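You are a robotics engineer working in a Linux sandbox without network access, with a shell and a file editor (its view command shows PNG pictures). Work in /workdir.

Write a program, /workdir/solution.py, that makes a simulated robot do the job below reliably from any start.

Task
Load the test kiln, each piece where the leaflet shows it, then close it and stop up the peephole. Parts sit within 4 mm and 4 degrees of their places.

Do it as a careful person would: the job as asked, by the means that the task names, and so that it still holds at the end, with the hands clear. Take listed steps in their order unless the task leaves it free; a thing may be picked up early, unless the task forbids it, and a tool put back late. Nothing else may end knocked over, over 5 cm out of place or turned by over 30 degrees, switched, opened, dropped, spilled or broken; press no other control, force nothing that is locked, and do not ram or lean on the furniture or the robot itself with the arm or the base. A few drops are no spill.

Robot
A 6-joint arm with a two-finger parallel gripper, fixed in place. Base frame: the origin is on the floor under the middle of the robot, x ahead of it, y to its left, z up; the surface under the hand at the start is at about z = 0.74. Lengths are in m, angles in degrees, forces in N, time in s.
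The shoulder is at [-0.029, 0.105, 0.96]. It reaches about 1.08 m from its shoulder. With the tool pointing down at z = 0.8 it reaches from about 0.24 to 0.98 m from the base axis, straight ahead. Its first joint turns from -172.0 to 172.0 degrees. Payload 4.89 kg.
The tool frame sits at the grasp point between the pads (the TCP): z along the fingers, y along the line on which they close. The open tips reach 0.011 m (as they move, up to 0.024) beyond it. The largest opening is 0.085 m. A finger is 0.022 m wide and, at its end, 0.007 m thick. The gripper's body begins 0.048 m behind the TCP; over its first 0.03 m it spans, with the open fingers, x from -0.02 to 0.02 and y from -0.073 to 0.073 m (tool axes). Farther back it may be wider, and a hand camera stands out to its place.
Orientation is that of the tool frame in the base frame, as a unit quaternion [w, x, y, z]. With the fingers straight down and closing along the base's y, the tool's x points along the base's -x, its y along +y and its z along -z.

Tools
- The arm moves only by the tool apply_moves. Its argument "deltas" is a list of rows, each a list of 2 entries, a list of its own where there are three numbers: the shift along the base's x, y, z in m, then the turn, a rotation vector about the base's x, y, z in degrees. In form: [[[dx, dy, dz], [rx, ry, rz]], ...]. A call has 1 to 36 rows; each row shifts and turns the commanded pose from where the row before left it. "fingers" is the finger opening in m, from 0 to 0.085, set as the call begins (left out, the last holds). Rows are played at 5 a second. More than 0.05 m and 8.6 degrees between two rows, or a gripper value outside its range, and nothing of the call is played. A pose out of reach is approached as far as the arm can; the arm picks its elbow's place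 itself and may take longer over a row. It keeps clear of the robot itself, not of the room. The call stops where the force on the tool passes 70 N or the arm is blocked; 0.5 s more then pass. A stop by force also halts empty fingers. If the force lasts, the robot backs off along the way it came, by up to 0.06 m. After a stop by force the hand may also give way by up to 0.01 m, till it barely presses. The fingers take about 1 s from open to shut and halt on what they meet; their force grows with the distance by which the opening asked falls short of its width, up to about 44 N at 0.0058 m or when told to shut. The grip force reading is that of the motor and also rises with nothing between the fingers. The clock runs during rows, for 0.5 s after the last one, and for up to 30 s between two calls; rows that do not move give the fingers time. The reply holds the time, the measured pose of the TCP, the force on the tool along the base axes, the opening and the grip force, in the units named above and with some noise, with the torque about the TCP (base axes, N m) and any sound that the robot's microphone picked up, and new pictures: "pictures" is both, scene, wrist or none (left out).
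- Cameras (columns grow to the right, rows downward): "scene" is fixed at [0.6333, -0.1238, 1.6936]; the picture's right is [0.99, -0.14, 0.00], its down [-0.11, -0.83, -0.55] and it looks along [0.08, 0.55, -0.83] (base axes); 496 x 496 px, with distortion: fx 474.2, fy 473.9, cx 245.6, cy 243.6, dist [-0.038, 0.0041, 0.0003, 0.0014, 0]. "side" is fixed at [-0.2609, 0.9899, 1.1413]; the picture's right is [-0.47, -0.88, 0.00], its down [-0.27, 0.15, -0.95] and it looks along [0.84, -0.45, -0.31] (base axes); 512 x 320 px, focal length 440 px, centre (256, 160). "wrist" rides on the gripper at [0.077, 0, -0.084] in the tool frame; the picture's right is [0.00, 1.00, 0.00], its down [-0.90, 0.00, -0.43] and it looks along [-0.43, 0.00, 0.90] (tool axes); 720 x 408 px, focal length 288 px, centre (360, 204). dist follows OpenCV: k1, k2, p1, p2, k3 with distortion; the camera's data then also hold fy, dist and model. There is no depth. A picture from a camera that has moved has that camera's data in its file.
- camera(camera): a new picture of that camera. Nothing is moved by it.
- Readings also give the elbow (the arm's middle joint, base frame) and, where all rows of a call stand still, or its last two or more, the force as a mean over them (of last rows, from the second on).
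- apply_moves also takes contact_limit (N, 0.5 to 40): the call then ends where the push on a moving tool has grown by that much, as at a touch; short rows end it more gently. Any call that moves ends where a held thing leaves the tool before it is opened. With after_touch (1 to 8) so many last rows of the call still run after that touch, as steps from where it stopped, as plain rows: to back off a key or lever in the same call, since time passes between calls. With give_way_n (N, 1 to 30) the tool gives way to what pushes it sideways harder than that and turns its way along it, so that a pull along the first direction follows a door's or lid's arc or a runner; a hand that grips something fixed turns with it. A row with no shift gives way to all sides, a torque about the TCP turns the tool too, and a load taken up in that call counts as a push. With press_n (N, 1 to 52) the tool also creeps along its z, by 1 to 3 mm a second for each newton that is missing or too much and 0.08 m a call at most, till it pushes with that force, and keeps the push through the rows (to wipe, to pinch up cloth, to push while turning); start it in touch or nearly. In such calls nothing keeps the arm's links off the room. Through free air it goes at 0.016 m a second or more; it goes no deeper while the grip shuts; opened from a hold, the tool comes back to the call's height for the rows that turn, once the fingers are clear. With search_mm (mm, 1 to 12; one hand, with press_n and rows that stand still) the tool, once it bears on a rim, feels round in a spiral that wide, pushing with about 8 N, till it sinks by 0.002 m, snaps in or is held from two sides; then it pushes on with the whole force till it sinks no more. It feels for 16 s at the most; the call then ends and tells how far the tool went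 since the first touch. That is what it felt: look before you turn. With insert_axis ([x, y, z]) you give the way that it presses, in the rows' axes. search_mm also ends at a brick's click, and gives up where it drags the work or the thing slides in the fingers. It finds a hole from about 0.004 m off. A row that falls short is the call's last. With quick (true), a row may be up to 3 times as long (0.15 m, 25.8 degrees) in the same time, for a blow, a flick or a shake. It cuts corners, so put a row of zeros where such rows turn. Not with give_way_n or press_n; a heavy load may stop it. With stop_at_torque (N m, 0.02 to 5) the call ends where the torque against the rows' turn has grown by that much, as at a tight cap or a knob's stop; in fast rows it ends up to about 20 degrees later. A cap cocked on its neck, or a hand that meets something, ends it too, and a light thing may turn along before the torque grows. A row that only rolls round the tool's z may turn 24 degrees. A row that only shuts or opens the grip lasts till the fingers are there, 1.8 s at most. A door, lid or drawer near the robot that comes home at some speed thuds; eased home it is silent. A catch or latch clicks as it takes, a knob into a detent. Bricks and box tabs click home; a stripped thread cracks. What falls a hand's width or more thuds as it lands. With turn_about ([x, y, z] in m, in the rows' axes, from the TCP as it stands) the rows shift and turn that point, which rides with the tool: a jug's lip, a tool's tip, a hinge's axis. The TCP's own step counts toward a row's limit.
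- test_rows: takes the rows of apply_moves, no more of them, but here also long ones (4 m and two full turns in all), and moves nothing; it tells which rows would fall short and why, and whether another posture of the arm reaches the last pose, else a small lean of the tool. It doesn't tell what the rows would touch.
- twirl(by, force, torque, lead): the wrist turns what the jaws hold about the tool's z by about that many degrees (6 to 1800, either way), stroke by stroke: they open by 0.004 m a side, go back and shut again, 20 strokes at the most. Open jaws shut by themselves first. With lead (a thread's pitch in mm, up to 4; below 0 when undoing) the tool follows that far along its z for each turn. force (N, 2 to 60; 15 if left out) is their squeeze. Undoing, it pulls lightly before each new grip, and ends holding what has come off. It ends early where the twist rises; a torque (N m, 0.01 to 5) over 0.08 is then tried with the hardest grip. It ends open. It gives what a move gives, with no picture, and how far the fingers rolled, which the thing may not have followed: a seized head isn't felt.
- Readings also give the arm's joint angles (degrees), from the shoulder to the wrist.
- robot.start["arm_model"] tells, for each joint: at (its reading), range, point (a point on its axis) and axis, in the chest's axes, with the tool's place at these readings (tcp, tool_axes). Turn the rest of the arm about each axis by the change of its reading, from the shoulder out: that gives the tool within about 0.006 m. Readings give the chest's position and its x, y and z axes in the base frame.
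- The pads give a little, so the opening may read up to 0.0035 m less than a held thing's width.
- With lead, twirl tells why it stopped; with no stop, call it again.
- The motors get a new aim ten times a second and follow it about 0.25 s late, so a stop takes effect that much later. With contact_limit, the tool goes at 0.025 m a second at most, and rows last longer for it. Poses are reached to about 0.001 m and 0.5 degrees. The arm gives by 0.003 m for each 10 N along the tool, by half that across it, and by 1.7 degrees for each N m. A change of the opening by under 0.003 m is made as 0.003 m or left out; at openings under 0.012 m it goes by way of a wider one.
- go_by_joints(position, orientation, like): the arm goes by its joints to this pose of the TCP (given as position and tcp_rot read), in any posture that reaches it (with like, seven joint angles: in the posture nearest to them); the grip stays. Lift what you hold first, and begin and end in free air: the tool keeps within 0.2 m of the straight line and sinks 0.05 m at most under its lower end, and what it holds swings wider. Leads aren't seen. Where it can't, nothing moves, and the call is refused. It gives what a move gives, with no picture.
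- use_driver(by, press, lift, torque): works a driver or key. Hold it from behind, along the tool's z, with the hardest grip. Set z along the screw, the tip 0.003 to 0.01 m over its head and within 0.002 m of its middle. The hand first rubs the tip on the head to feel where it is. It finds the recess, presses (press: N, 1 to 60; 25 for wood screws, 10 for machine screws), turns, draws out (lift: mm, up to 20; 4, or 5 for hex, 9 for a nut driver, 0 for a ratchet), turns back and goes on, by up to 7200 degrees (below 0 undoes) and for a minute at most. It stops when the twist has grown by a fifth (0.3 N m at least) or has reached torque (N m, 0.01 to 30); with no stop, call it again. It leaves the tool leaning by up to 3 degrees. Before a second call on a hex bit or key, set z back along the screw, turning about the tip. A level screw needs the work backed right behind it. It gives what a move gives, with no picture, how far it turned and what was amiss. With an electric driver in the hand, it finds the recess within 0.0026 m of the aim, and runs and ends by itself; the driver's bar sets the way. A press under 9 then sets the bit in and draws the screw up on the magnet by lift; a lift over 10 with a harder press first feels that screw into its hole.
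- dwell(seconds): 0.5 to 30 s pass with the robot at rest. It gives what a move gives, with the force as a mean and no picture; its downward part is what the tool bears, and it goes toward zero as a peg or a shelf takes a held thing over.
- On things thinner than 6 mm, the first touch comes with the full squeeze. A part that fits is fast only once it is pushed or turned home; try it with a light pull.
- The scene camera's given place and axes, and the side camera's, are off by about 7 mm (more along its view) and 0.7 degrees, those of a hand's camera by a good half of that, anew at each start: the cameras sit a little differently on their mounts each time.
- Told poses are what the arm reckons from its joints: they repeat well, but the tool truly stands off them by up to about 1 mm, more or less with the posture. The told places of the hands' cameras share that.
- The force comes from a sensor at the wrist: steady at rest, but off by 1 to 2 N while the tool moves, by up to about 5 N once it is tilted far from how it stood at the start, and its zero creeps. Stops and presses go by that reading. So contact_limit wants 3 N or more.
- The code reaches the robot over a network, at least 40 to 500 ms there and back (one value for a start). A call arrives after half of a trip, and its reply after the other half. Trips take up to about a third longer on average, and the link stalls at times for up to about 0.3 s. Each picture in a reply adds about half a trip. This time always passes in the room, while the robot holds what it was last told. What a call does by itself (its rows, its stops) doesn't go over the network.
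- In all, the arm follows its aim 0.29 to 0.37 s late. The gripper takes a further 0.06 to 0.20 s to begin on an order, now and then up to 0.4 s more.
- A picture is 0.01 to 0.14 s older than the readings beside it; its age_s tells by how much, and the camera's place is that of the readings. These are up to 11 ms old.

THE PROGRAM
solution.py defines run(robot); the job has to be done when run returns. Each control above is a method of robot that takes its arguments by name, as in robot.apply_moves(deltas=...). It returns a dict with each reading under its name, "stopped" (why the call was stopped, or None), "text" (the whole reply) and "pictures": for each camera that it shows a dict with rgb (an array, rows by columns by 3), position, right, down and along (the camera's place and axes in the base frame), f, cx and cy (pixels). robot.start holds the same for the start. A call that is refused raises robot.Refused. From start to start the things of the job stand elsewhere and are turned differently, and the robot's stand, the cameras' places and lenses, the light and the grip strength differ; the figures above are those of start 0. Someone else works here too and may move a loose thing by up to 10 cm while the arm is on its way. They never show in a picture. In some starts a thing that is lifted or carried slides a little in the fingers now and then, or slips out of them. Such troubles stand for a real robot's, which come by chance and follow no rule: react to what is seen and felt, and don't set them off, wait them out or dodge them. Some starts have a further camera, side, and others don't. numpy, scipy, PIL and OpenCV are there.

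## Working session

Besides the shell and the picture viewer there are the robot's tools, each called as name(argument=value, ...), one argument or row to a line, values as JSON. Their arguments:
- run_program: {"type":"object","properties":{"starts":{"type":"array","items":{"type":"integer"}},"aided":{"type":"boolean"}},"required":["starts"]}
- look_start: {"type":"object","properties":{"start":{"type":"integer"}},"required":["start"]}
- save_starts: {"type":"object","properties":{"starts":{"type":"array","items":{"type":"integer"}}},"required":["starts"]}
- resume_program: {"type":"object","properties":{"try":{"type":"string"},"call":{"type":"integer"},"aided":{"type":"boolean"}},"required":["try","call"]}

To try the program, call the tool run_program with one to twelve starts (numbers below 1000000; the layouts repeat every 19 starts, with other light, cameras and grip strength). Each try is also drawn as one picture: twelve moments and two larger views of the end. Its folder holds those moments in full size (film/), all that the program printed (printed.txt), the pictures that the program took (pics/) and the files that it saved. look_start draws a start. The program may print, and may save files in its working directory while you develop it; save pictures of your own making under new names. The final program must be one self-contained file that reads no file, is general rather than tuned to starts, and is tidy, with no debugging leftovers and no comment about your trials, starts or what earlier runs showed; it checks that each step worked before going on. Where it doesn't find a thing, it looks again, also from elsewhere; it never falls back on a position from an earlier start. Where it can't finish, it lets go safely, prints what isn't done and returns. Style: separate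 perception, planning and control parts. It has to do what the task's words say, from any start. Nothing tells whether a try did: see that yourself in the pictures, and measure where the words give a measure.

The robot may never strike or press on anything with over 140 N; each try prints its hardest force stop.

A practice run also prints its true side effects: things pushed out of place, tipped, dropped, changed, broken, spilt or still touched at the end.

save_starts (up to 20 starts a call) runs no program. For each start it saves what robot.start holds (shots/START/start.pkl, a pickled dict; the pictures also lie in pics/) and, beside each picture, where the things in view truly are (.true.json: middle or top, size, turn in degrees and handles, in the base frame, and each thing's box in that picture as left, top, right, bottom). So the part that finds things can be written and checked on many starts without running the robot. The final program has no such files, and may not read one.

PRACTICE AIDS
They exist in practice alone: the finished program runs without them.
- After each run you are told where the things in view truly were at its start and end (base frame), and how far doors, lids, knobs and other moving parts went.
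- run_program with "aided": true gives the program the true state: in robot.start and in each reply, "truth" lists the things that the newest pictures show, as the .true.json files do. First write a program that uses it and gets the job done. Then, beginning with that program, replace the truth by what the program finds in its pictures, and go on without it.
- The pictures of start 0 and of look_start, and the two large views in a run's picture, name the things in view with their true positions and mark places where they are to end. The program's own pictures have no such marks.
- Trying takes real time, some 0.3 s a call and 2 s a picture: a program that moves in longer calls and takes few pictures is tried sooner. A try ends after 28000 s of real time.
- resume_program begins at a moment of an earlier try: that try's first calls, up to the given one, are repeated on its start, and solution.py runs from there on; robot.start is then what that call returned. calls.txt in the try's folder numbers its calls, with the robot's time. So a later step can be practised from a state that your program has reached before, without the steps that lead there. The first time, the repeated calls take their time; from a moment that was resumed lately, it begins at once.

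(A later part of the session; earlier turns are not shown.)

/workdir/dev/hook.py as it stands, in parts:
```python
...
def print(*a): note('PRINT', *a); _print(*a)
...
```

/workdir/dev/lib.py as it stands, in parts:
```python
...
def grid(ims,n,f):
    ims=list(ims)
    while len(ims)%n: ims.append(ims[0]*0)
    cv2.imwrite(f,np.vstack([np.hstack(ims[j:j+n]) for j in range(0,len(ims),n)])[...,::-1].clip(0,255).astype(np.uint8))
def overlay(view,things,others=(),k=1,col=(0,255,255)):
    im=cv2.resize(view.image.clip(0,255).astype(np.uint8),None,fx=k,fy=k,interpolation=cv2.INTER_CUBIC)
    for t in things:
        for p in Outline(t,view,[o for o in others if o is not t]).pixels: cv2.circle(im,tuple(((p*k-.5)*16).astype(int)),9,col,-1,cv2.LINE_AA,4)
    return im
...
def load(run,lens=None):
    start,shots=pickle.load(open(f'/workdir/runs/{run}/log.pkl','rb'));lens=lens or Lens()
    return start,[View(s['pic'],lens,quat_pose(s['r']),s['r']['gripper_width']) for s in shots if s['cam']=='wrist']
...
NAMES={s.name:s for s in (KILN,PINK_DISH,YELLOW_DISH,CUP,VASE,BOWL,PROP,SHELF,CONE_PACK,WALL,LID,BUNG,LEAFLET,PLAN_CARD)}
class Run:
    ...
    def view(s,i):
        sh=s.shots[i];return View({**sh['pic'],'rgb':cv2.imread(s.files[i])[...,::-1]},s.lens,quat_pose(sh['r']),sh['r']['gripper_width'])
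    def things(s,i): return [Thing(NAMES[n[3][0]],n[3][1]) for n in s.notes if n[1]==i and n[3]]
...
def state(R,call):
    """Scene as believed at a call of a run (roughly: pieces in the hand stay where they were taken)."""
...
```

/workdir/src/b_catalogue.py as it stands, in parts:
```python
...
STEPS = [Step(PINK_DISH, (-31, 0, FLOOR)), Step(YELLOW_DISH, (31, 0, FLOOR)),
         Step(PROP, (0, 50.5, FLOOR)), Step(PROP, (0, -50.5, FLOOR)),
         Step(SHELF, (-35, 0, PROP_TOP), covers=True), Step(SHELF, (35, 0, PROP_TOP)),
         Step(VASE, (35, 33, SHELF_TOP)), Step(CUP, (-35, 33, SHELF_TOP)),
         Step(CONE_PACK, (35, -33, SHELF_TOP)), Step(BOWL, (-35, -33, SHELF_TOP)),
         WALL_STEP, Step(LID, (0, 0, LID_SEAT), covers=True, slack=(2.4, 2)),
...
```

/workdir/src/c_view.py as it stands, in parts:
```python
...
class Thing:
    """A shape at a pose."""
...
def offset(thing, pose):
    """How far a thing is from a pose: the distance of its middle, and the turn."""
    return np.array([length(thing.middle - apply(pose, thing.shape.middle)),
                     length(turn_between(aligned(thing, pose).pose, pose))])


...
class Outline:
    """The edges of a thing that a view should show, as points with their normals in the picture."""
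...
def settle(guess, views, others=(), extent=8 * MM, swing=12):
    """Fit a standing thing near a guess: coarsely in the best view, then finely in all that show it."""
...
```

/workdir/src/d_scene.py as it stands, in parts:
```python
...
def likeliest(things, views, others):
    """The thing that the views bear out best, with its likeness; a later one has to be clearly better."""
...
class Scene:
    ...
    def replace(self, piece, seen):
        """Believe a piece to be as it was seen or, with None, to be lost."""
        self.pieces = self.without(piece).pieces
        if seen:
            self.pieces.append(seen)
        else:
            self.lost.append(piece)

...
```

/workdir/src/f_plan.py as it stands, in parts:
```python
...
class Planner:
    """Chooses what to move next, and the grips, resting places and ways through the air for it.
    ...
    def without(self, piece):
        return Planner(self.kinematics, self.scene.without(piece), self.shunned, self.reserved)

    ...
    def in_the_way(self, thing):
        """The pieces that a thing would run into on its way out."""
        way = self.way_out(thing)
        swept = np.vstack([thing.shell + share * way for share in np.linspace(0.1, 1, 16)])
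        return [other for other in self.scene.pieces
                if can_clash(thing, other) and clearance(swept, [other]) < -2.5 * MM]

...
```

```bash
cd /workdir && cat src/f_plan.py; sed -n 100,208p src/b_catalogue.py; cat dev/lib.py
```

```text
# Where the pads bear (mm in the thing's frame), the camera's heading, the width gripped, how far the
# tips may pass that point, the level that they keep above, and how little the site is liked.
Site = namedtuple("Site", "point heading width depth floor cost", defaults=[2.5, 0])
Grip = namedtuple("Grip", "tool width cost")
Move = namedtuple("Move", "grip pick target cost piece", defaults=[None])

SITES = {
    PINK_DISH: [Site((0, 0, 18), 0, 44, 12)],
    YELLOW_DISH: [Site((0, 0, 18), 0, 44, 12)],
    CUP: [Site((0, 0, 26), 0, 40, 13)],
    VASE: [Site((0, 0, 18), 0, 42, 9)],
    BOWL: [Site((0, 0, 24), 0, 46, 13)],
    PROP: [Site((aside, 0, 26), 0, 18, 10, cost=abs(aside) / 12) for aside in (0, -20, 20, -40, 40, -52, 52)],
    SHELF: [Site((0, aside, 6), 90, 52, 5, 1.8, abs(aside) / 8) for aside in (0, -20, 20, -40, 40)],
    CONE_PACK: [Site((0, 0, 8), 0, 18, 6), Site((0, 0, 8), 90, 42, 6, cost=1)],
    WALL: [Site((aside, y, 95), heading, 22, 18, cost=abs(aside) / 6 + (aside / 45) ** 4)
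           for y in (-84, 84) for heading in (0, 180) for aside in (0, -20, 20, -40, 40, -55, 55)]
    + [Site((x, way * aside, z), heading, 22, depth, cost=cost)
       for x in (-84, 84) for heading in (90, -90) for way in (-1, 1)
       for aside, z, depth, cost in ((30, 95, 18, 5), (45, 95, 18, 8), (36, 100, 12, 9))],
    LID: [Site((0, 0, 43), heading, 31.5, 12, 28) for heading in range(0, 90, 15)],
    BUNG: [Site((0, -17, 12), heading, 24, 9) for heading in (90, -90)]
    + [Site((0, 0, 12), heading, 50, 9, cost=2) for heading in (0, 180)]}
# Slanted grips that serve before and after a quarter turn about the closing line: the width, and
# the pose of the fingertips. A prop on its side is righted by way of standing on its end.
RIGHTING = {
    PROP: [(38, shift(MM * np.array([x, 1.5, 19])) @ inverse(ON_SIDE) @ hand_pose((0, 0, 0), heading, lean))
           for x, heading in ((-35, 0), (35, 180), (-48, 0), (48, 180)) for lean in (45, 35, 55)],
    CONE_PACK: [(42, hand_pose(MM * np.array(tips), heading, lean))
                for tips, heading, lean in (((0, 1.5, 10.5), -90, 55), ((0, 1.5, 10.5), 90, -35),
                                            ((0, -4, 8), -90, 90), ((0, -4, 8), 90, -90))]}
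PICK_ROOM, PLACE_ROOM = 12 * MM, 7 * MM
HOVER = 0.07
CLUTTER = 0.12  # the height up to which things that are no part of the job may stand on the table


@functools.cache
def grips(shape):
    """The ways to hold a shape, the best first.

    The hand leans only about its closing line. If it leans far, the pads take a low piece by their corners.
    """
    found, body = [], [Thing(shape, np.eye(4))]
    for site, lean in itertools.product(SITES[shape], range(-50, 51, 10)):
        room, width = site.point[2] - site.floor, site.width * MM
        sine, cosine = abs(np.sin(np.radians(lean))), np.cos(np.radians(lean))
        off_middle = 0 if room - 11 * sine > 1.5 * cosine else 7
        depth = min(site.depth, (room - (11 - off_middle) * sine) / cosine) * MM
        tool = (hand_pose(MM * np.array(site.point), site.heading, lean)
                @ shift((-np.sign(lean) * off_middle * MM, 0, depth - finger_reach(width))))
        if depth > 1.5 * MM and clearance(hand_at(tool, width + PICK_ROOM), body) > 2 * MM:
            blind = clearance(apply(tool, [CAMERA_AT]), body) < 0.035
            cost = site.cost + (lean / 20) ** 2 + 0.2 * (lean < 0) + 3 * blind + off_middle
            found.append(Grip(tool, width, cost))
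    for width, tips in RIGHTING.get(shape, ()):
        found.append(Grip(tips @ shift(-finger_reach(width * MM) * Z), width * MM, 20))
    return sorted(found, key=lambda grip: grip.cost)


def hand_at(tool, opening, held=None):
    """Points of the hand, and of what it holds, at a tool pose."""
    points = hand_points(round(opening / MM))
    if held:
        points = np.vstack([points, held.shell])
    return apply(tool, points)


class Planner:
    """Chooses what to move next, and the grips, resting places and ways through the air for it.

    `shunned` lists tool poses at which something has gone wrong; others are preferred to them.
    `reserved` are points that a piece which is set aside has to leave free.
    """

    RELAY_COST = 4

    def __init__(self, kinematics, scene, shunned=(), reserved=np.empty((0, 3))):
        self.kinematics, self.scene, self.shunned, self.reserved = kinematics, scene, list(shunned), reserved

    def without(self, piece):
        return Planner(self.kinematics, self.scene.without(piece), self.shunned, self.reserved)

    def reserving(self, piece, move):
        """A planner that leaves free the room that a move needs."""
        room = [hand_at(tool, move.grip.width + PICK_ROOM, Thing(piece.shape, inverse(move.grip.tool)))
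                for tool in (move.pick, move.target @ move.grip.tool)]
        return Planner(self.kinematics, self.scene, self.shunned, np.vstack([self.reserved, *room]))

    def next_move(self, piece, target=None, waiting=()):
        """The move that brings a piece toward its target (None: aside), or else one that clears its way."""
        planner = self.without(piece)
        ends = [piece] if target is None else [piece, Thing(piece.shape, target)]
        blockers = [(other, self) for end in ends for other in planner.in_the_way(end)]
        if not blockers:
            for _ in range(6):
                move = planner.move(piece, target)
                if not move:
                    break
                if planner.has_route(piece, move):
                    return move._replace(piece=piece)
                planner.shunned += [move.pick, move.target @ move.grip.tool]
            hopes = {other: planner.without(other).move(piece, target) for other in planner.scene.pieces
                     if min(length(other.middle - end.middle) for end in ends) < other.shape.radius + 0.2}
            blockers = [(other, self.reserving(piece, hopes[other]))
                        for other in sorted(filter(hopes.get, hopes), key=lambda other: hopes[other].cost)]
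        moves = (clearer.next_move(other, None, [*waiting, piece])
                 for other, clearer in blockers if other not in waiting)
        return next(filter(None, moves), None)

    def has_route(self, piece, move):
        start = shift(self.way_out(piece)) @ move.pick
        end = shift(self.way_out(Thing(piece.shape, move.target))) @ move.target @ move.grip.tool
        return bool(self.route(start, end, move.grip.width, Thing(piece.shape, inverse(move.grip.tool))))

    def way_out(self, thing):
        """The straight shift that takes a thing from where it is into free air."""
        if thing.shape is BUNG and (offset(thing, self.scene.target(STEPS[-1])) < (0.025, 20)).all():
            return -0.045 * unit(thing.pose[:3, 1] * (1, 1, 0))
        tops = [other.top for other in self.scene.pieces
                if clearance(thing.shell * (1, 1, 0) + (other.bottom + 0.008) * Z, [other]) < 0.03]
        return max([HOVER, *(top + 0.02 - thing.bottom for top in tops)]) * Z

    def in_the_way(self, thing):
        """The pieces that a thing would run into on its way out."""
        way = self.way_out(thing)
        swept = np.vstack([thing.shell + share * way for share in np.linspace(0.1, 1, 16)])
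        return [other for other in self.scene.pieces
                if can_clash(thing, other) and clearance(swept, [other]) < -2.5 * MM]

    def body(self, tool, opening, held=None):
        """Points of the forearm, the hand and what it holds, at a tool pose."""
        return np.vstack([self.kinematics.forearm(tool), hand_at(tool, opening, held)])

    def overhang(self, points):
        """How far points pass an end of the table, beyond which there may be a wall."""
        x = apply(inverse(self.scene.kiln.pose), points)[:, 0]
        return max(self.scene.ends[0] - x.min(), x.max() - self.scene.ends[1])

    def stance(self, thing, grip, room, out):
        """The best of the tool poses that hold a thing by a grip, as (cost, pose); None if there is none."""
        options = []
        for yaw in range(0, 360, thing.shape.symmetry or 15):
            tool = thing.pose @ turn(yaw * Z) @ grip.tool
            from_above = abs(tool[2, 1]) < 0.5 and tool[2, 2] < -0.45 and tool[2, :3] @ CAMERA_ALONG < -0.12
            if from_above and self.kinematics.reaches(out @ tool) and self.kinematics.reaches(tool):
                body = self.body(tool, grip.width + room)
                swept = np.vstack([body + share * out[:3, 3] for share in (0, 0.25, 0.5, 0.75)])
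                gap = clearance(swept, self.scene.things, thing.bottom + 2 * MM)
                if gap > 1.5 * MM and body[:, 2].min() > self.scene.level - 2 * MM:
                    roll = self.kinematics.joints(tool)[5]
                    failures = sum(is_near(tool, other, 0.01, 25) for other in self.shunned)
                    overhang = max(0, self.overhang(body) + 0.01) / 0.008
                    options.append((12 * MM / gap + (roll / 130) ** 2 + 2 * failures + overhang ** 3, tool))
        return min(options, key=lambda option: option[0], default=None)

    def stances(self, thing, room):
        """The grips by which a thing can be held where it is, as (cost, grip, tool pose), the best first."""
        out = shift(self.way_out(thing))
        found = [(grip, self.stance(thing, grip, room, out)) for grip in grips(thing.shape)]
        return sorted(((grip.cost + stance[0], grip, stance[1]) for grip, stance in found if stance),
                      key=lambda entry: entry[0])

    def picks(self, thing):
        """The stances for taking a thing up, the best first.

        A fallen prop may be taken from either side; one that is out of reach is tipped by the fingers.
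        """
        if thing.shape is not PROP:
            return self.stances(thing, PICK_ROOM)
        for tip in (0, 10, -10, 20, -20):
            poses = [thing.pose @ turn(flip * X, PROP.middle) @ turn(tip * X, 0.027 * Z) for flip in (0, 180)]
            found = [stance for pose in poses for stance in self.stances(Thing(PROP, pose), PICK_ROOM)]
            if found:
                break
        return sorted(found, key=lambda entry: entry[0])

    def onward(self, stances, thing, room, limit=np.inf):
        """Of stances taken elsewhere, the best whose grip also serves for the thing where it is."""
        best, out = None, shift(self.way_out(thing))
        for cost, grip, tool in stances:
            if cost >= limit:
                break
            stance = self.stance(thing, grip, room, out)
            if stance and cost + stance[0] < limit:
                limit = cost + stance[0]
                best = Move(grip, tool, stance[1] @ inverse(grip.tool), limit)
        return best

    def move(self, thing, target):
        """How to bring a thing to its target or, where that is better, first to a rest on the table."""
        picks = self.picks(thing)
        if target is None:
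            return self.aside(thing, picks)
        best = self.onward(picks, Thing(thing.shape, target), PLACE_ROOM)
        if not picks or (best and best.cost < picks[0][0] + self.RELAY_COST):
            return best
        places = self.stances(Thing(thing.shape, target), PLACE_ROOM)
        for cost, rest in self.rests(thing) if places else ():
            limit = (best.cost if best else np.inf) - cost - self.RELAY_COST
            first = self.onward(picks, rest, PICK_ROOM, limit - places[0][0])
            second = first and self.onward(places, rest, PICK_ROOM, limit - first.cost)
            if second:
                best = first._replace(cost=first.cost + second.cost + cost + self.RELAY_COST)
        return best

    def aside(self, thing, stances):
        """The best move to a rest on the table from one of these stances, or None."""
        best = None
        for cost, rest in self.rests(thing) if stances else ():
            move = self.onward(stances, rest, PICK_ROOM, (best.cost if best else np.inf) - cost)
            best = move._replace(cost=move.cost + cost) if move else best
        return best

    def rests(self, thing):
        """Free places on the table for a thing, as (cost, thing), the near and roomy ones first."""
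        shape, (low, high), found = thing.shape, self.scene.worktop, []
        grid = level_grid(0.55, 0.15, 0.05).reshape(-1, 3)
        inside = (np.minimum(grid[:, :2] - low, high - grid[:, :2]) > 0.7 * shape.radius).all(axis=1)
        fallen = abs(thing.pose[2, 1]) > 0.7
        posture = np.eye(4) if not fallen else ON_END if shape is PROP else ON_SIDE
        for point in apply(self.scene.kiln.pose, grid[inside]):
            distance = length((point - thing.middle)[:2])
            for yaw in range(0, 360 if fallen else shape.symmetry or 1, 30):
                pose = standing_at(*point, bearing(thing.pose[:, 0]) + yaw) @ posture
                rest = Thing(shape, pose).resting(point[2])
                gap = clearance(rest.shell, self.scene.things)
                if distance < 0.5 and gap > 0.015 and clearance(self.reserved, [rest]) > 0.02:
                    found.append((6 * distance + abs(wrap(yaw)) / 180 + 80 * (0.05 - gap), rest))
        return sorted(found, key=lambda entry: entry[0])

    def haul(self, wall):
        """How to draw in a wall section: the tool pose that hooks it from inside, and the pull; or None.

        The pull rises a little, so that the fingers slide up the rim and don't tip the section.
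        """
        outward = bearing(wall.middle - self.kinematics.hub)
        yaws = sorted(range(0, 360, 45), key=lambda yaw: abs(wrap(bearing(wall.pose[:, 0]) + yaw - outward)))
        for pull, lean, yaw in itertools.product((0.1, 0.05), (30, 40, 50, 60), yaws[:2]):
            inward = (wall.pose @ turn(yaw * Z))[:3, 0]
            rim = apply(wall.pose, WALL.height * Z) - (90 if yaw % 90 else 70) * MM * inward
            tool = hand_pose(rim, outward, lean) @ shift(-15 * MM * X)
            if self.kinematics.reaches(tool):
                body = self.body(tool, 0)
                swept = np.vstack([points - share * pull * inward
                                   for points in (body, wall.shell) for share in (0.3, 0.6, 1)])
                if min(clearance(swept, self.scene.things), clearance(body, [wall])) > 2.5 * MM:
                    return tool, -pull * inward - 7 * MM * tool[:3, 2]
        return None

    def route(self, start, end, opening, held=None):
        """Tool poses from start to end that are in reach and clear, no higher than need be; or None.

        A held piece stays low and is drawn in toward the table's edge only where nothing else will do.
        """
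        if any(self.kinematics.joints(tool, -5 * MM) is None for tool in (start, end)):
            return None
        things = [*self.scene.things, *self.scene.lost]
        ends = [(tool, self.body(tool, opening, held)) for tool in (start, end)]
        leeway = max(0.025, *(self.overhang(points) + 0.01 for _, points in ends))
        free_air = self.scene.level + CLUTTER
        levels = [tool[2, 3] + max(0, free_air - points[:, 2].min()) for tool, points in ends]
        cruise = min(levels) if held else max(levels)

        def gap(tool):
            points = self.body(tool, opening, held)
            return min(clearance(points, things), points[:, 2].min() - self.scene.level,
                       leeway - self.overhang(points))

        enough = min(0.025, gap(start) - MM, gap(end) - MM)
        best, best_gap = None, min(4 * MM, enough)
        ways = itertools.product((0, 0.02, 0.04, 0.08, 0.13, 0.2), (0, 0.03, 0.08, 0.16))
        for rise, tuck in sorted(ways, key=lambda way: way[0] + way[1] * (4 if held else 1)):
            poses = self.kinematics.flight(start, end, cruise + rise, tuck)
            least = min(map(gap, poses)) if poses else -1
            if least >= enough:
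                return poses
            if least > best_gap:
                best, best_gap = poses, least
        return best

    def outlook(self, target, heading, distance, lean=0):
        """A pose in reach and in free air from which the camera shows the target, or None."""
        things = [*self.scene.things, *self.scene.lost]
        for more_lean, more_turn in itertools.product((0, 8, -8, 16, 24, 32), (0, -25, 25)):
            pose = viewpoint(target, heading + more_turn, lean + more_lean, distance)
            if self.kinematics.reaches(pose):
                body = self.body(pose, WIDEST_OPENING)
                if clearance(body, things) > 0.03 and self.overhang(body) < 0:
                    return pose
        return None
    [box(span(196), span(196), (0, 21)),
     np.vstack([box(span(144), span(144), (LEDGE, 39)), rectangle(span(136), span(136), FLOOR)])],
    [(circle(16.4, x, 0, FLOOR + 0.4), Z, PEN_LINE) for x in (-31, 31)]
    + [(rectangle(span(120.7), span(17.7, y), FLOOR + 0.4), Z, PEN_LINE) for y in (-50, 50)],
    symmetry=180, spacing=4)
PINK_DISH = pot("pink dish", "pink", DISH_PROFILE, 19)
YELLOW_DISH = pot("yellow dish", "yellow", DISH_PROFILE, 19)
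CUP = pot("blue cup", "blue", [(16, 0), (18.7, 3), (20.3, 8), (20.3, 37.5), (19.8, 38)], 17)
VASE = pot("green vase", "green",
           [(14, 0), (17.5, 4), (20, 10), (21, 18), (19.8, 28), (17, 36), (14.4, 41.2), (13.2, 42)], 11)
BOWL = pot("purple bowl", "purple",
           [(14, 0), (17.5, 4), (20.5, 10), (22.3, 18), (23.1, 27.5), (22.4, 28.2)], 20.5, ROUND_LIP)
PROP = Shape("prop", "brown", 30, [box(span(120), span(18), (0, 38))], symmetry=180)
SHELF = Shape("shelf", "buff", 7, [box(span(52), span(124), (0, 8))],
              markings=[(circle(21, 0, y, 8.4), Z, PAINT_EDGE) for y in (-33, 33)], symmetry=180)
CONE_PACK = Shape(
    "cone pack", "red", 15,
    [box(span(8, x), span(8), (12, 36), (span(2.5, x), span(2.5))) for x in (-13, 0, 13)],
    [box(span(41.6), span(17.8), (0, 12))],
    bulk=[box(span(42), span(18), (0, 12)), box(span(34), span(8), (12, 36), (span(29), span(3)))],
    symmetry=180, spacing=1.5)
WALL = Shape(
    "wall section", "pale", 109,
    [box(span(190), span(22, y), (0, 110)) for y in (-84, 84)]
    + [box(span(22, x), span(146), (0, 110)) for x in (-84, 84)],
    [box(span(30, x), span(24), (82, 97)) for x in (-110, 110)], PEEPHOLE_RIMS,
    yaws=range(0, 90, 6), spacing=4)
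LID = Shape(
    "lid", "black", 45, [lathe([(15.7, 35), (15.7, 50), (14.5, 52)])],
    [box(span(190), span(190), (7, 25)), lathe([(10.4, 25), (10.4, 35)])],
    bulk=[box(span(190), span(190), (7, 25)), box(span(142), span(142), (0, 7)),
          lathe([(16, 25), (16, 52)], 16)], symmetry=90, yaws=[0])
BUNG = Shape(
    "bung", "orange", 14,
    [box(span(23.6), (-24.8, -0.5), (0, 23.6)), peg([(7, -0.5), (7, 22), (5, 25)], 0, 12)],
    bulk=[box(span(24), (-25, -0.5), (0, 24)), peg([(7, -0.5), (7, 25)], 0, 12, 8)], spacing=1.5)
PEG_MIDDLE = MM * np.array([0, 11, 12])
LEAFLET, PLAN_CARD = tent("leaflet", 420), tent("loading plan", 200)
ON_SIDE, ON_END = turn(90 * X), turn(90 * Y)
FALLS = {PROP: [ON_SIDE, ON_END], CONE_PACK: [ON_SIDE, inverse(ON_SIDE)]}  # how they may come to rest
FAINT = {BOWL: 0.85, CONE_PACK: 0.92}  # the share of their outlines that isn't lost in their own shade
DECKS = {PROP: 38, SHELF: 8.7, WALL: 110, LID: 25}  # the heights (mm) at which they can bear a piece


class Step:
    """A step of the leaflet: a piece and its place (mm) in the kiln's frame.

    That frame has x to the right and y to the back, away from the red arrow. A piece that goes
    in snugly has an `engagement` (mm); one that `covers` others shuts them off from the hand.
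    `slack` is the distance (mm) and the turn that are let pass, as the camera measures them.
    """

    def __init__(self, shape, place, engagement=0, covers=False, slack=(2, 2)):
        self.shape, self.place = shape, shift(MM * np.array(place))
        self.engagement, self.covers = engagement * MM, covers
        self.slack = np.array(slack) * (MM, 1)


PROP_TOP, SHELF_TOP, LID_SEAT = FLOOR + 38, FLOOR + 46.7, LEDGE + 103
WALL_STEP = Step(WALL, (0, 0, LEDGE), engagement=8, covers=True)
STEPS = [Step(PINK_DISH, (-31, 0, FLOOR)), Step(YELLOW_DISH, (31, 0, FLOOR)),
         Step(PROP, (0, 50.5, FLOOR)), Step(PROP, (0, -50.5, FLOOR)),
         Step(SHELF, (-35, 0, PROP_TOP), covers=True), Step(SHELF, (35, 0, PROP_TOP)),
         Step(VASE, (35, 33, SHELF_TOP)), Step(CUP, (-35, 33, SHELF_TOP)),
         Step(CONE_PACK, (35, -33, SHELF_TOP)), Step(BOWL, (-35, -33, SHELF_TOP)),
         WALL_STEP, Step(LID, (0, 0, LID_SEAT), covers=True, slack=(2.4, 2)),
         Step(BUNG, (36, -95, LEDGE + 62), engagement=25, slack=(3.2, 5))]

WIDEST_OPENING = 0.085
CAMERA_AT = np.array([0.077, 0.0, -0.084])
CAMERA_ALONG = unit(np.array([-0.43, 0.0, 0.903]))
FOREARM = np.vstack([Solid(part).surface(20 * MM)[0] for part in (
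    lathe([(40, -250), (40, 0)], 12), peg([(15, -57), (30, -47), (40, -25), (40, 175)], 0, 0, 12))])


def finger_reach(opening):
    """How far the fingertips stand beyond the TCP; they swing forward as they close."""
    return 0.92 * np.sqrt(0.0572 ** 2 - (opening / 2 - 0.0049) ** 2) - 0.0286


@functools.cache
def fingers(opening_mm):
    """The solids of both fingers and their linkage, in the tool frame."""
    inner, tip = opening_mm / 2, finger_reach(opening_mm * MM) / MM

    def slab(half_width, outline):
        return MM * np.array([(x, y, z) for x in (-half_width, half_width) for y, z in outline])

    parts = [slab(11, [(inner, tip), (inner + 7.5, tip), (inner + 7.5, tip - 38), (inner, tip - 38)]),
             slab(8, [(inner + 7, tip - 1), (inner + 15, tip - 16), (inner + 16, tip - 38),
                      (inner + 7, tip - 38)]),
             slab(14, [(inner + 1, tip - 38), (inner + 17, tip - 34), (inner + 33, tip - 47),
                       (inner + 33, tip - 57), (inner + 1, tip - 52)]),
             slab(20, [(inner + 1, tip - 46), (inner + 31, tip - 52), (inner / 2 + 52, -76),
                       (36, -92), (6, -80)])]
    return [Solid(part * (1, side, 1)) for part in parts for side in (1, -1)]


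@functools.cache
def hand_points(opening_mm):
    """Points all over the hand, its camera and the wrist, in the tool frame."""
    camera = apply(shift(CAMERA_AT) @ turn(-25.5 * Y), box(span(34), span(50), (-32, 4)))
    body = [lathe([(39, -190), (39, -90), (32, -62)], 12), lathe([(60, -300), (60, -190)], 12),
            box((0, 80), span(30), (-135, -110)), box((-61, -30), span(50), (-130, -80)), camera]
    return np.vstack([solid.surface(6 * MM if i < 4 else 10 * MM)[0]
                      for i, solid in enumerate(fingers(opening_mm))]
                     + [Solid(part).surface(14 * MM)[0] for part in body])


import glob, pickle, json, sys, time
for _f in sorted(glob.glob('/workdir/src/*.py')): exec(compile(open(_f).read(), _f, 'exec'))
def note(*a,**k): pass
def quat_pose(r):
    q=r['tcp_rot'];T=shift(r['position']);T[:3,:3]=Rotation.from_quat([q[1],q[2],q[3],q[0]]).as_matrix();return T
def grid(ims,n,f):
    ims=list(ims)
    while len(ims)%n: ims.append(ims[0]*0)
    cv2.imwrite(f,np.vstack([np.hstack(ims[j:j+n]) for j in range(0,len(ims),n)])[...,::-1].clip(0,255).astype(np.uint8))
def overlay(view,things,others=(),k=1,col=(0,255,255)):
    im=cv2.resize(view.image.clip(0,255).astype(np.uint8),None,fx=k,fy=k,interpolation=cv2.INTER_CUBIC)
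    for t in things:
        for p in Outline(t,view,[o for o in others if o is not t]).pixels: cv2.circle(im,tuple(((p*k-.5)*16).astype(int)),9,col,-1,cv2.LINE_AA,4)
    return im
def zoom(view,thing,others=(),size=240,scale=1.5,label=''):
    c=view.project(thing.middle);k=size/2/(scale*max(thing.shape.radius,thing.shape.height/2)/view.pixel_size(thing.middle))
    M=np.array([[-k,0,size/2+k*(c[0]-.5)],[0,-k,size/2+k*(c[1]-.5)]]);im=cv2.warpAffine(view.image.clip(0,255).astype(np.uint8),M,(size,size),flags=cv2.INTER_CUBIC)
    for q in Outline(thing,view,others).pixels: cv2.circle(im,tuple(((M@[q[0]-.5,q[1]-.5,1])*16).astype(int)),10,(0,255,255),-1,cv2.LINE_AA,4)
    cv2.putText(im,label,(3,14),0,.45,(255,255,0),1);return im
def load(run,lens=None):
    start,shots=pickle.load(open(f'/workdir/runs/{run}/log.pkl','rb'));lens=lens or Lens()
    return start,[View(s['pic'],lens,quat_pose(s['r']),s['r']['gripper_width']) for s in shots if s['cam']=='wrist']
def truth(n):
    d={}
    import os
    for f in glob.glob(f'/workdir/shots/{n%19}/pics/*.true.json'):
        for t in json.load(open(f))['things']: d[(t['name'],tuple(t['centre']))]=t
    return list(d.values())
SH={'kiln prop':PROP,'kiln shelf':SHELF,'pink unfired dish':PINK_DISH,'yellow unfired dish':YELLOW_DISH,'blue unfired cup':CUP,'green unfired vase':VASE,'purple unfired bowl':BOWL,'witness cone pack':CONE_PACK,'kiln wall section':WALL,'kiln lid':LID,'peephole bung':BUNG}
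def true_things(n): return [Thing(SH[t['name']],standing_at(*t['centre'][:2],TABLE_Z,t['yaw'])) for t in truth(n) if t['name'] in SH]
def calibrated(n):
    cal=pickle.load(open('/workdir/dev/cal.pkl','rb'));start,V=load(f'007_start{n}');V[0].lens.mount=cal[n][1];return start,V,Thing(KILN,cal[n][0])
def err(t,T):
    o=min((o for o in T if o.shape is t.shape),key=lambda o:length(o.middle-t.middle),default=None)
    if o is None: return 0,0
    return length(o.middle-t.middle)/MM, wrap(bearing(t.pose[:,0])-bearing(o.pose[:,0]),t.shape.symmetry) if t.shape.symmetry else 0
NAMES={s.name:s for s in (KILN,PINK_DISH,YELLOW_DISH,CUP,VASE,BOWL,PROP,SHELF,CONE_PACK,WALL,LID,BUNG,LEAFLET,PLAN_CARD)}
class Run:
    def __init__(s,run):
        s.dir=glob.glob(f'/workdir/runs/*{run}')[0];s.__dict__.update(pickle.load(open(s.dir+'/log.pkl','rb')));s.lens=Lens.__new__(Lens);s.lens.seat=s.__dict__.get('seat',inverse(quat_pose(s.shots[0]['r']))@Lens(s.shots[0]['pic']).seat);s.lens.mount=s.mount;s.lens.grey=s.grey
        s.files=sorted(glob.glob(s.dir+'/pics/*_wrist.png'),key=lambda f:int(f.split('/')[-1].split('_')[0]))[1:]
        s.shots=[x for x in s.shots if x['cam']=='wrist']
        sc=[n[4] for n in s.notes if n[4]];s.scene=[Thing(NAMES[a],p) for a,p in sc[0]] if sc else None
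    def view(s,i):
        sh=s.shots[i];return View({**sh['pic'],'rgb':cv2.imread(s.files[i])[...,::-1]},s.lens,quat_pose(sh['r']),sh['r']['gripper_width'])
    def things(s,i): return [Thing(NAMES[n[3][0]],n[3][1]) for n in s.notes if n[1]==i and n[3]]
def topview(k,things,extra=(),s=700):
    im=np.full((int(.7*s),int(1.3*s),3),255,np.uint8);f=lambda P:np.int32((apply(inverse(k.pose),P)[:,:2]*(1,-1)+(.65,.38))*s)
    for t in things:
        for so in t.shape.bulk: cv2.polylines(im,[cv2.convexHull(f(apply(t.pose,so.corners)))],True,(0,0,0),1,cv2.LINE_AA)
    for P in extra:
        for q in f(P): cv2.circle(im,tuple(map(int,q)),1,(255,0,0),-1)
    return im
def state(R,call):
    """Scene as believed at a call of a run (roughly: pieces in the hand stay where they were taken)."""
    T=list(R.scene);held=cur=None
    for n,i,t,th,_ in R.notes:
        if n>call: break
        if th and (t.startswith('sight') or t.startswith('found') and i>11):
            q=Thing(NAMES[th[0]],th[1]);old=held if held and held.shape is q.shape else min((o for o in T if o.shape is q.shape),key=lambda o:length(o.middle-q.middle))
            T[T.index(old)]=cur=q;held=None
        if t.startswith('hold'): held=cur
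    sc=Scene(T[0]);sc.cards=[t for t in T if t.shape in(LEAFLET,PLAN_CARD)];sc.pieces=[t for t in T[1:] if t not in sc.cards];sc.ends=(-.596,.596)
    c=np.vstack([t.corners for t in R.scene if t.shape not in(LEAFLET,PLAN_CARD)]);c=apply(inverse(sc.kiln.pose),c)[:,:2];sc.worktop=c.min(0),c.max(0)
    return sc,Planner(Kinematics(R.start),sc),held
```

```bash
cd /workdir && cat > dev/t60.py <<'E'
exec(open('/workdir/dev/lib.py').read())
import os
rows=[]
for d in sys.argv[1:]:
    R=Run(os.path.basename(d))
    for j,(n,i,t,th,_) in enumerate(R.notes[:-1]):
        if t.startswith('hold') and R.notes[j+1][2].startswith('touch'):
            sc,pl,held=state(R,n)
            sc=sc.without(held);pl=Planner(pl.kinematics,sc)
            inhand=Thing(NAMES[th[0]],th[1]);v=R.view(i);t0=time.process_time()
            for piece in filter(None,map(sc.placed,STEPS)):
                if pl.without(piece).in_the_way(piece): continue
                others=sc.without(piece).things+[inhand]
                share=Outline(piece,v,others,most=100).share
                if share<=.25: rows.append((d,i,inhand.shape.name,piece.shape.name,share,None,None));continue
                seen,score=likeliest([piece,settle(piece,[v],others)],[v],others)
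                rows.append((d,i,inhand.shape.name,piece.shape.name,share,score,offset(seen,piece.pose)))
pickle.dump(rows,open('/workdir/dev/t60_%s.pkl'%os.path.basename(sys.argv[1])[:3],'wb'))
E
export OMP_NUM_THREADS=1 OPENBLAS_NUM_THREADS=1
(time python dev/t60.py runs/035_start* 2>&1 | tail -5) & (python dev/t60.py runs/036_start* 2>&1 | tail -5); wait
python - <<'E' | head -90
import pickle,numpy as np,collections
rows=sum((pickle.load(open(f'/workdir/dev/t60_{b}.pkl','rb')) for b in ('035','036')),[])
g=collections.defaultdict(list)
for r in rows: g[r[2],r[3]].append(r)
for k,v in g.items():
    s=[r for r in v if r[5] is not None]
    if s: print(k,len(v),len(s),'share %.2f'%np.median([r[4] for r in s]),'min %.2f med %.2f'%(min(r[5] for r in s),np.median([r[5] for r in s])),'off %.1f %.1f'%(max(r[6][0] for r in s)*1e3,max(r[6][1] for r in s)), 'ALARMS',sum(r[5]<.35 or r[6][0]>.005 or r[6][1]>5 for r in s))
    else: print(k,len(v),0)
E
```

```text
  File "/workdir/dev/t60.py", line 8, in <module>
    sc,pl,held=state(R,n)
               ~~~~~^^^^^
  File "<string>", line 60, in state
ValueError: min() iterable argument is empty
real	0m40.768s
user	0m40.224s
sys	0m0.258s
Traceback (most recent call last):
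  File "<stdin>", line 2, in <module>
  File "<stdin>", line 2, in <genexpr>
FileNotFoundError: [Errno 2] No such file or directory: '/workdir/dev/t60_036.pkl'
```

```bash
cd /workdir && python - <<'E'
s=open('dev/lib.py').read()
s=s.replace("""            q=Thing(NAMES[th[0]],th[1]);old=held if""","""            q=Thing(NAMES[th[0]],th[1])
            if not any(o.shape is q.shape for o in T): T.append(q)
            old=held if""")
open('dev/lib.py','w').write(s)
E
export OMP_NUM_THREADS=1 OPENBLAS_NUM_THREADS=1
(time python dev/t60.py runs/036_start* 2>&1 | tail -5)
cat > dev/t61.py <<'E'
import pickle,numpy as np,collections
rows=sum((pickle.load(open(f'/workdir/dev/t60_{b}.pkl','rb')) for b in ('035','036')),[])
g=collections.defaultdict(list)
for r in rows: g[r[2],r[3]].append(r)
for k,v in g.items():
    s=[r for r in v if r[5] is not None]
    if s: print(k,len(v),len(s),'share %.2f'%np.median([r[4] for r in s]),'min %.2f med %.2f'%(min(r[5] for r in s),np.median([r[5] for r in s])),'off %.1f %.1f'%(max(r[6][0] for r in s)*1e3,max(r[6][1] for r in s)), 'ALARMS',sum(r[5]<.35 or r[6][0]>.005 or r[6][1]>5 for r in s))
    else: print(k,len(v),0)
E
python dev/t61.py | head -90
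```

```text
('yellow dish', 'pink dish') 24 24 share 1.00 min 0.66 med 0.77 off 0.8 0.0 ALARMS 0
('prop', 'pink dish') 49 48 share 1.00 min 0.52 med 0.71 off 0.8 0.0 ALARMS 0
('prop', 'yellow dish') 49 47 share 0.78 min 0.34 med 0.76 off 0.6 0.0 ALARMS 1
('prop', 'prop') 25 24 share 1.00 min 0.66 med 0.78 off 2.0 0.8 ALARMS 0
('shelf', 'pink dish') 24 0
('shelf', 'yellow dish') 49 24 share 0.78 min 0.70 med 0.77 off 0.7 0.0 ALARMS 0
('shelf', 'prop') 48 48 share 0.42 min 0.48 med 0.76 off 2.8 3.2 ALARMS 0
('shelf', 'shelf') 25 25 share 0.69 min 0.59 med 0.80 off 1.0 0.2 ALARMS 0
('green vase', 'shelf') 54 54 share 0.89 min 0.50 med 0.71 off 0.9 0.2 ALARMS 0
('blue cup', 'shelf') 24 24 share 0.90 min 0.59 med 0.75 off 1.4 0.2 ALARMS 0
('blue cup', 'green vase') 24 0
('cone pack', 'green vase') 24 19 share 0.36 min 0.59 med 0.84 off 1.8 0.0 ALARMS 0
('cone pack', 'blue cup') 24 1 share 0.54 min 0.77 med 0.77 off 1.6 0.0 ALARMS 0
('purple bowl', 'green vase') 24 19 share 1.00 min 0.30 med 0.75 off 0.9 0.0 ALARMS 1
('purple bowl', 'blue cup') 24 8 share 0.38 min 0.62 med 0.79 off 1.2 0.0 ALARMS 0
('purple bowl', 'cone pack') 24 19 share 1.00 min 0.51 med 0.79 off 1.5 0.9 ALARMS 0
('wall section', 'green vase') 28 20 share 1.00 min 0.16 med 0.80 off 0.7 0.0 ALARMS 2
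('wall section', 'blue cup') 28 18 share 1.00 min 0.42 med 0.74 off 1.3 0.0 ALARMS 0
('wall section', 'cone pack') 28 20 share 1.00 min 0.31 med 0.72 off 1.1 0.3 ALARMS 1
('wall section', 'purple bowl') 28 18 share 0.83 min 0.68 med 0.87 off 1.1 0.0 ALARMS 0
('lid', 'green vase') 24 0
('lid', 'blue cup') 24 0
('lid', 'cone pack') 24 0
('lid', 'purple bowl') 24 0
('lid', 'wall section') 24 0
('bung', 'lid') 31 0
real	0m40.733s
user	0m40.257s
sys	0m0.334s
```

```bash
cd /workdir && cat > dev/t62.py <<'E'
exec(open('/workdir/dev/lib.py').read())
import os
rows=sum((pickle.load(open(f'/workdir/dev/t60_{b}.pkl','rb')) for b in ('035','036')),[])
ims=[]
for r in rows:
    if r[5] is not None and r[5]<.45:
        print(r);R=Run(os.path.basename(r[0]));v=R.view(r[1]);n=R.shots[r[1]]['n'];sc,pl,held=state(R,n)
        p=[q for q in sc.pieces if q.shape.name==r[3]];h=R.things(r[1])
        ims.append(overlay(v,p,sc.without(held).things+h)[::1,::1])
grid(ims[:6],2,'/workdir/view/a.png')
E
python dev/t62.py | head
```

```text
('runs/035_start229', 25, 'prop', 'yellow dish', 0.25609756097560976, 0.337923675802272, array([0., 0.]))
('runs/035_start230', 51, 'purple bowl', 'green vase', 0.27, 0.29627152354506775, array([0., 0.]))
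('runs/035_start233', 59, 'wall section', 'green vase', 0.6122448979591837, 0.16360573125267036, array([0., 0.]))
('runs/035_start233', 59, 'wall section', 'cone pack', 0.4835164835164835, 0.30781893597728044, array([0., 0.]))
('runs/036_start245', 60, 'wall section', 'blue cup', 0.7978723404255319, 0.4235172041768554, array([0., 0.]))
('runs/036_start248', 25, 'prop', 'yellow dish', 0.2804878048780488, 0.42080057704228335, array([0., 0.]))
('runs/036_start252', 59, 'wall section', 'green vase', 0.5816326530612245, 0.34432870748694344, array([0., 0.]))
```

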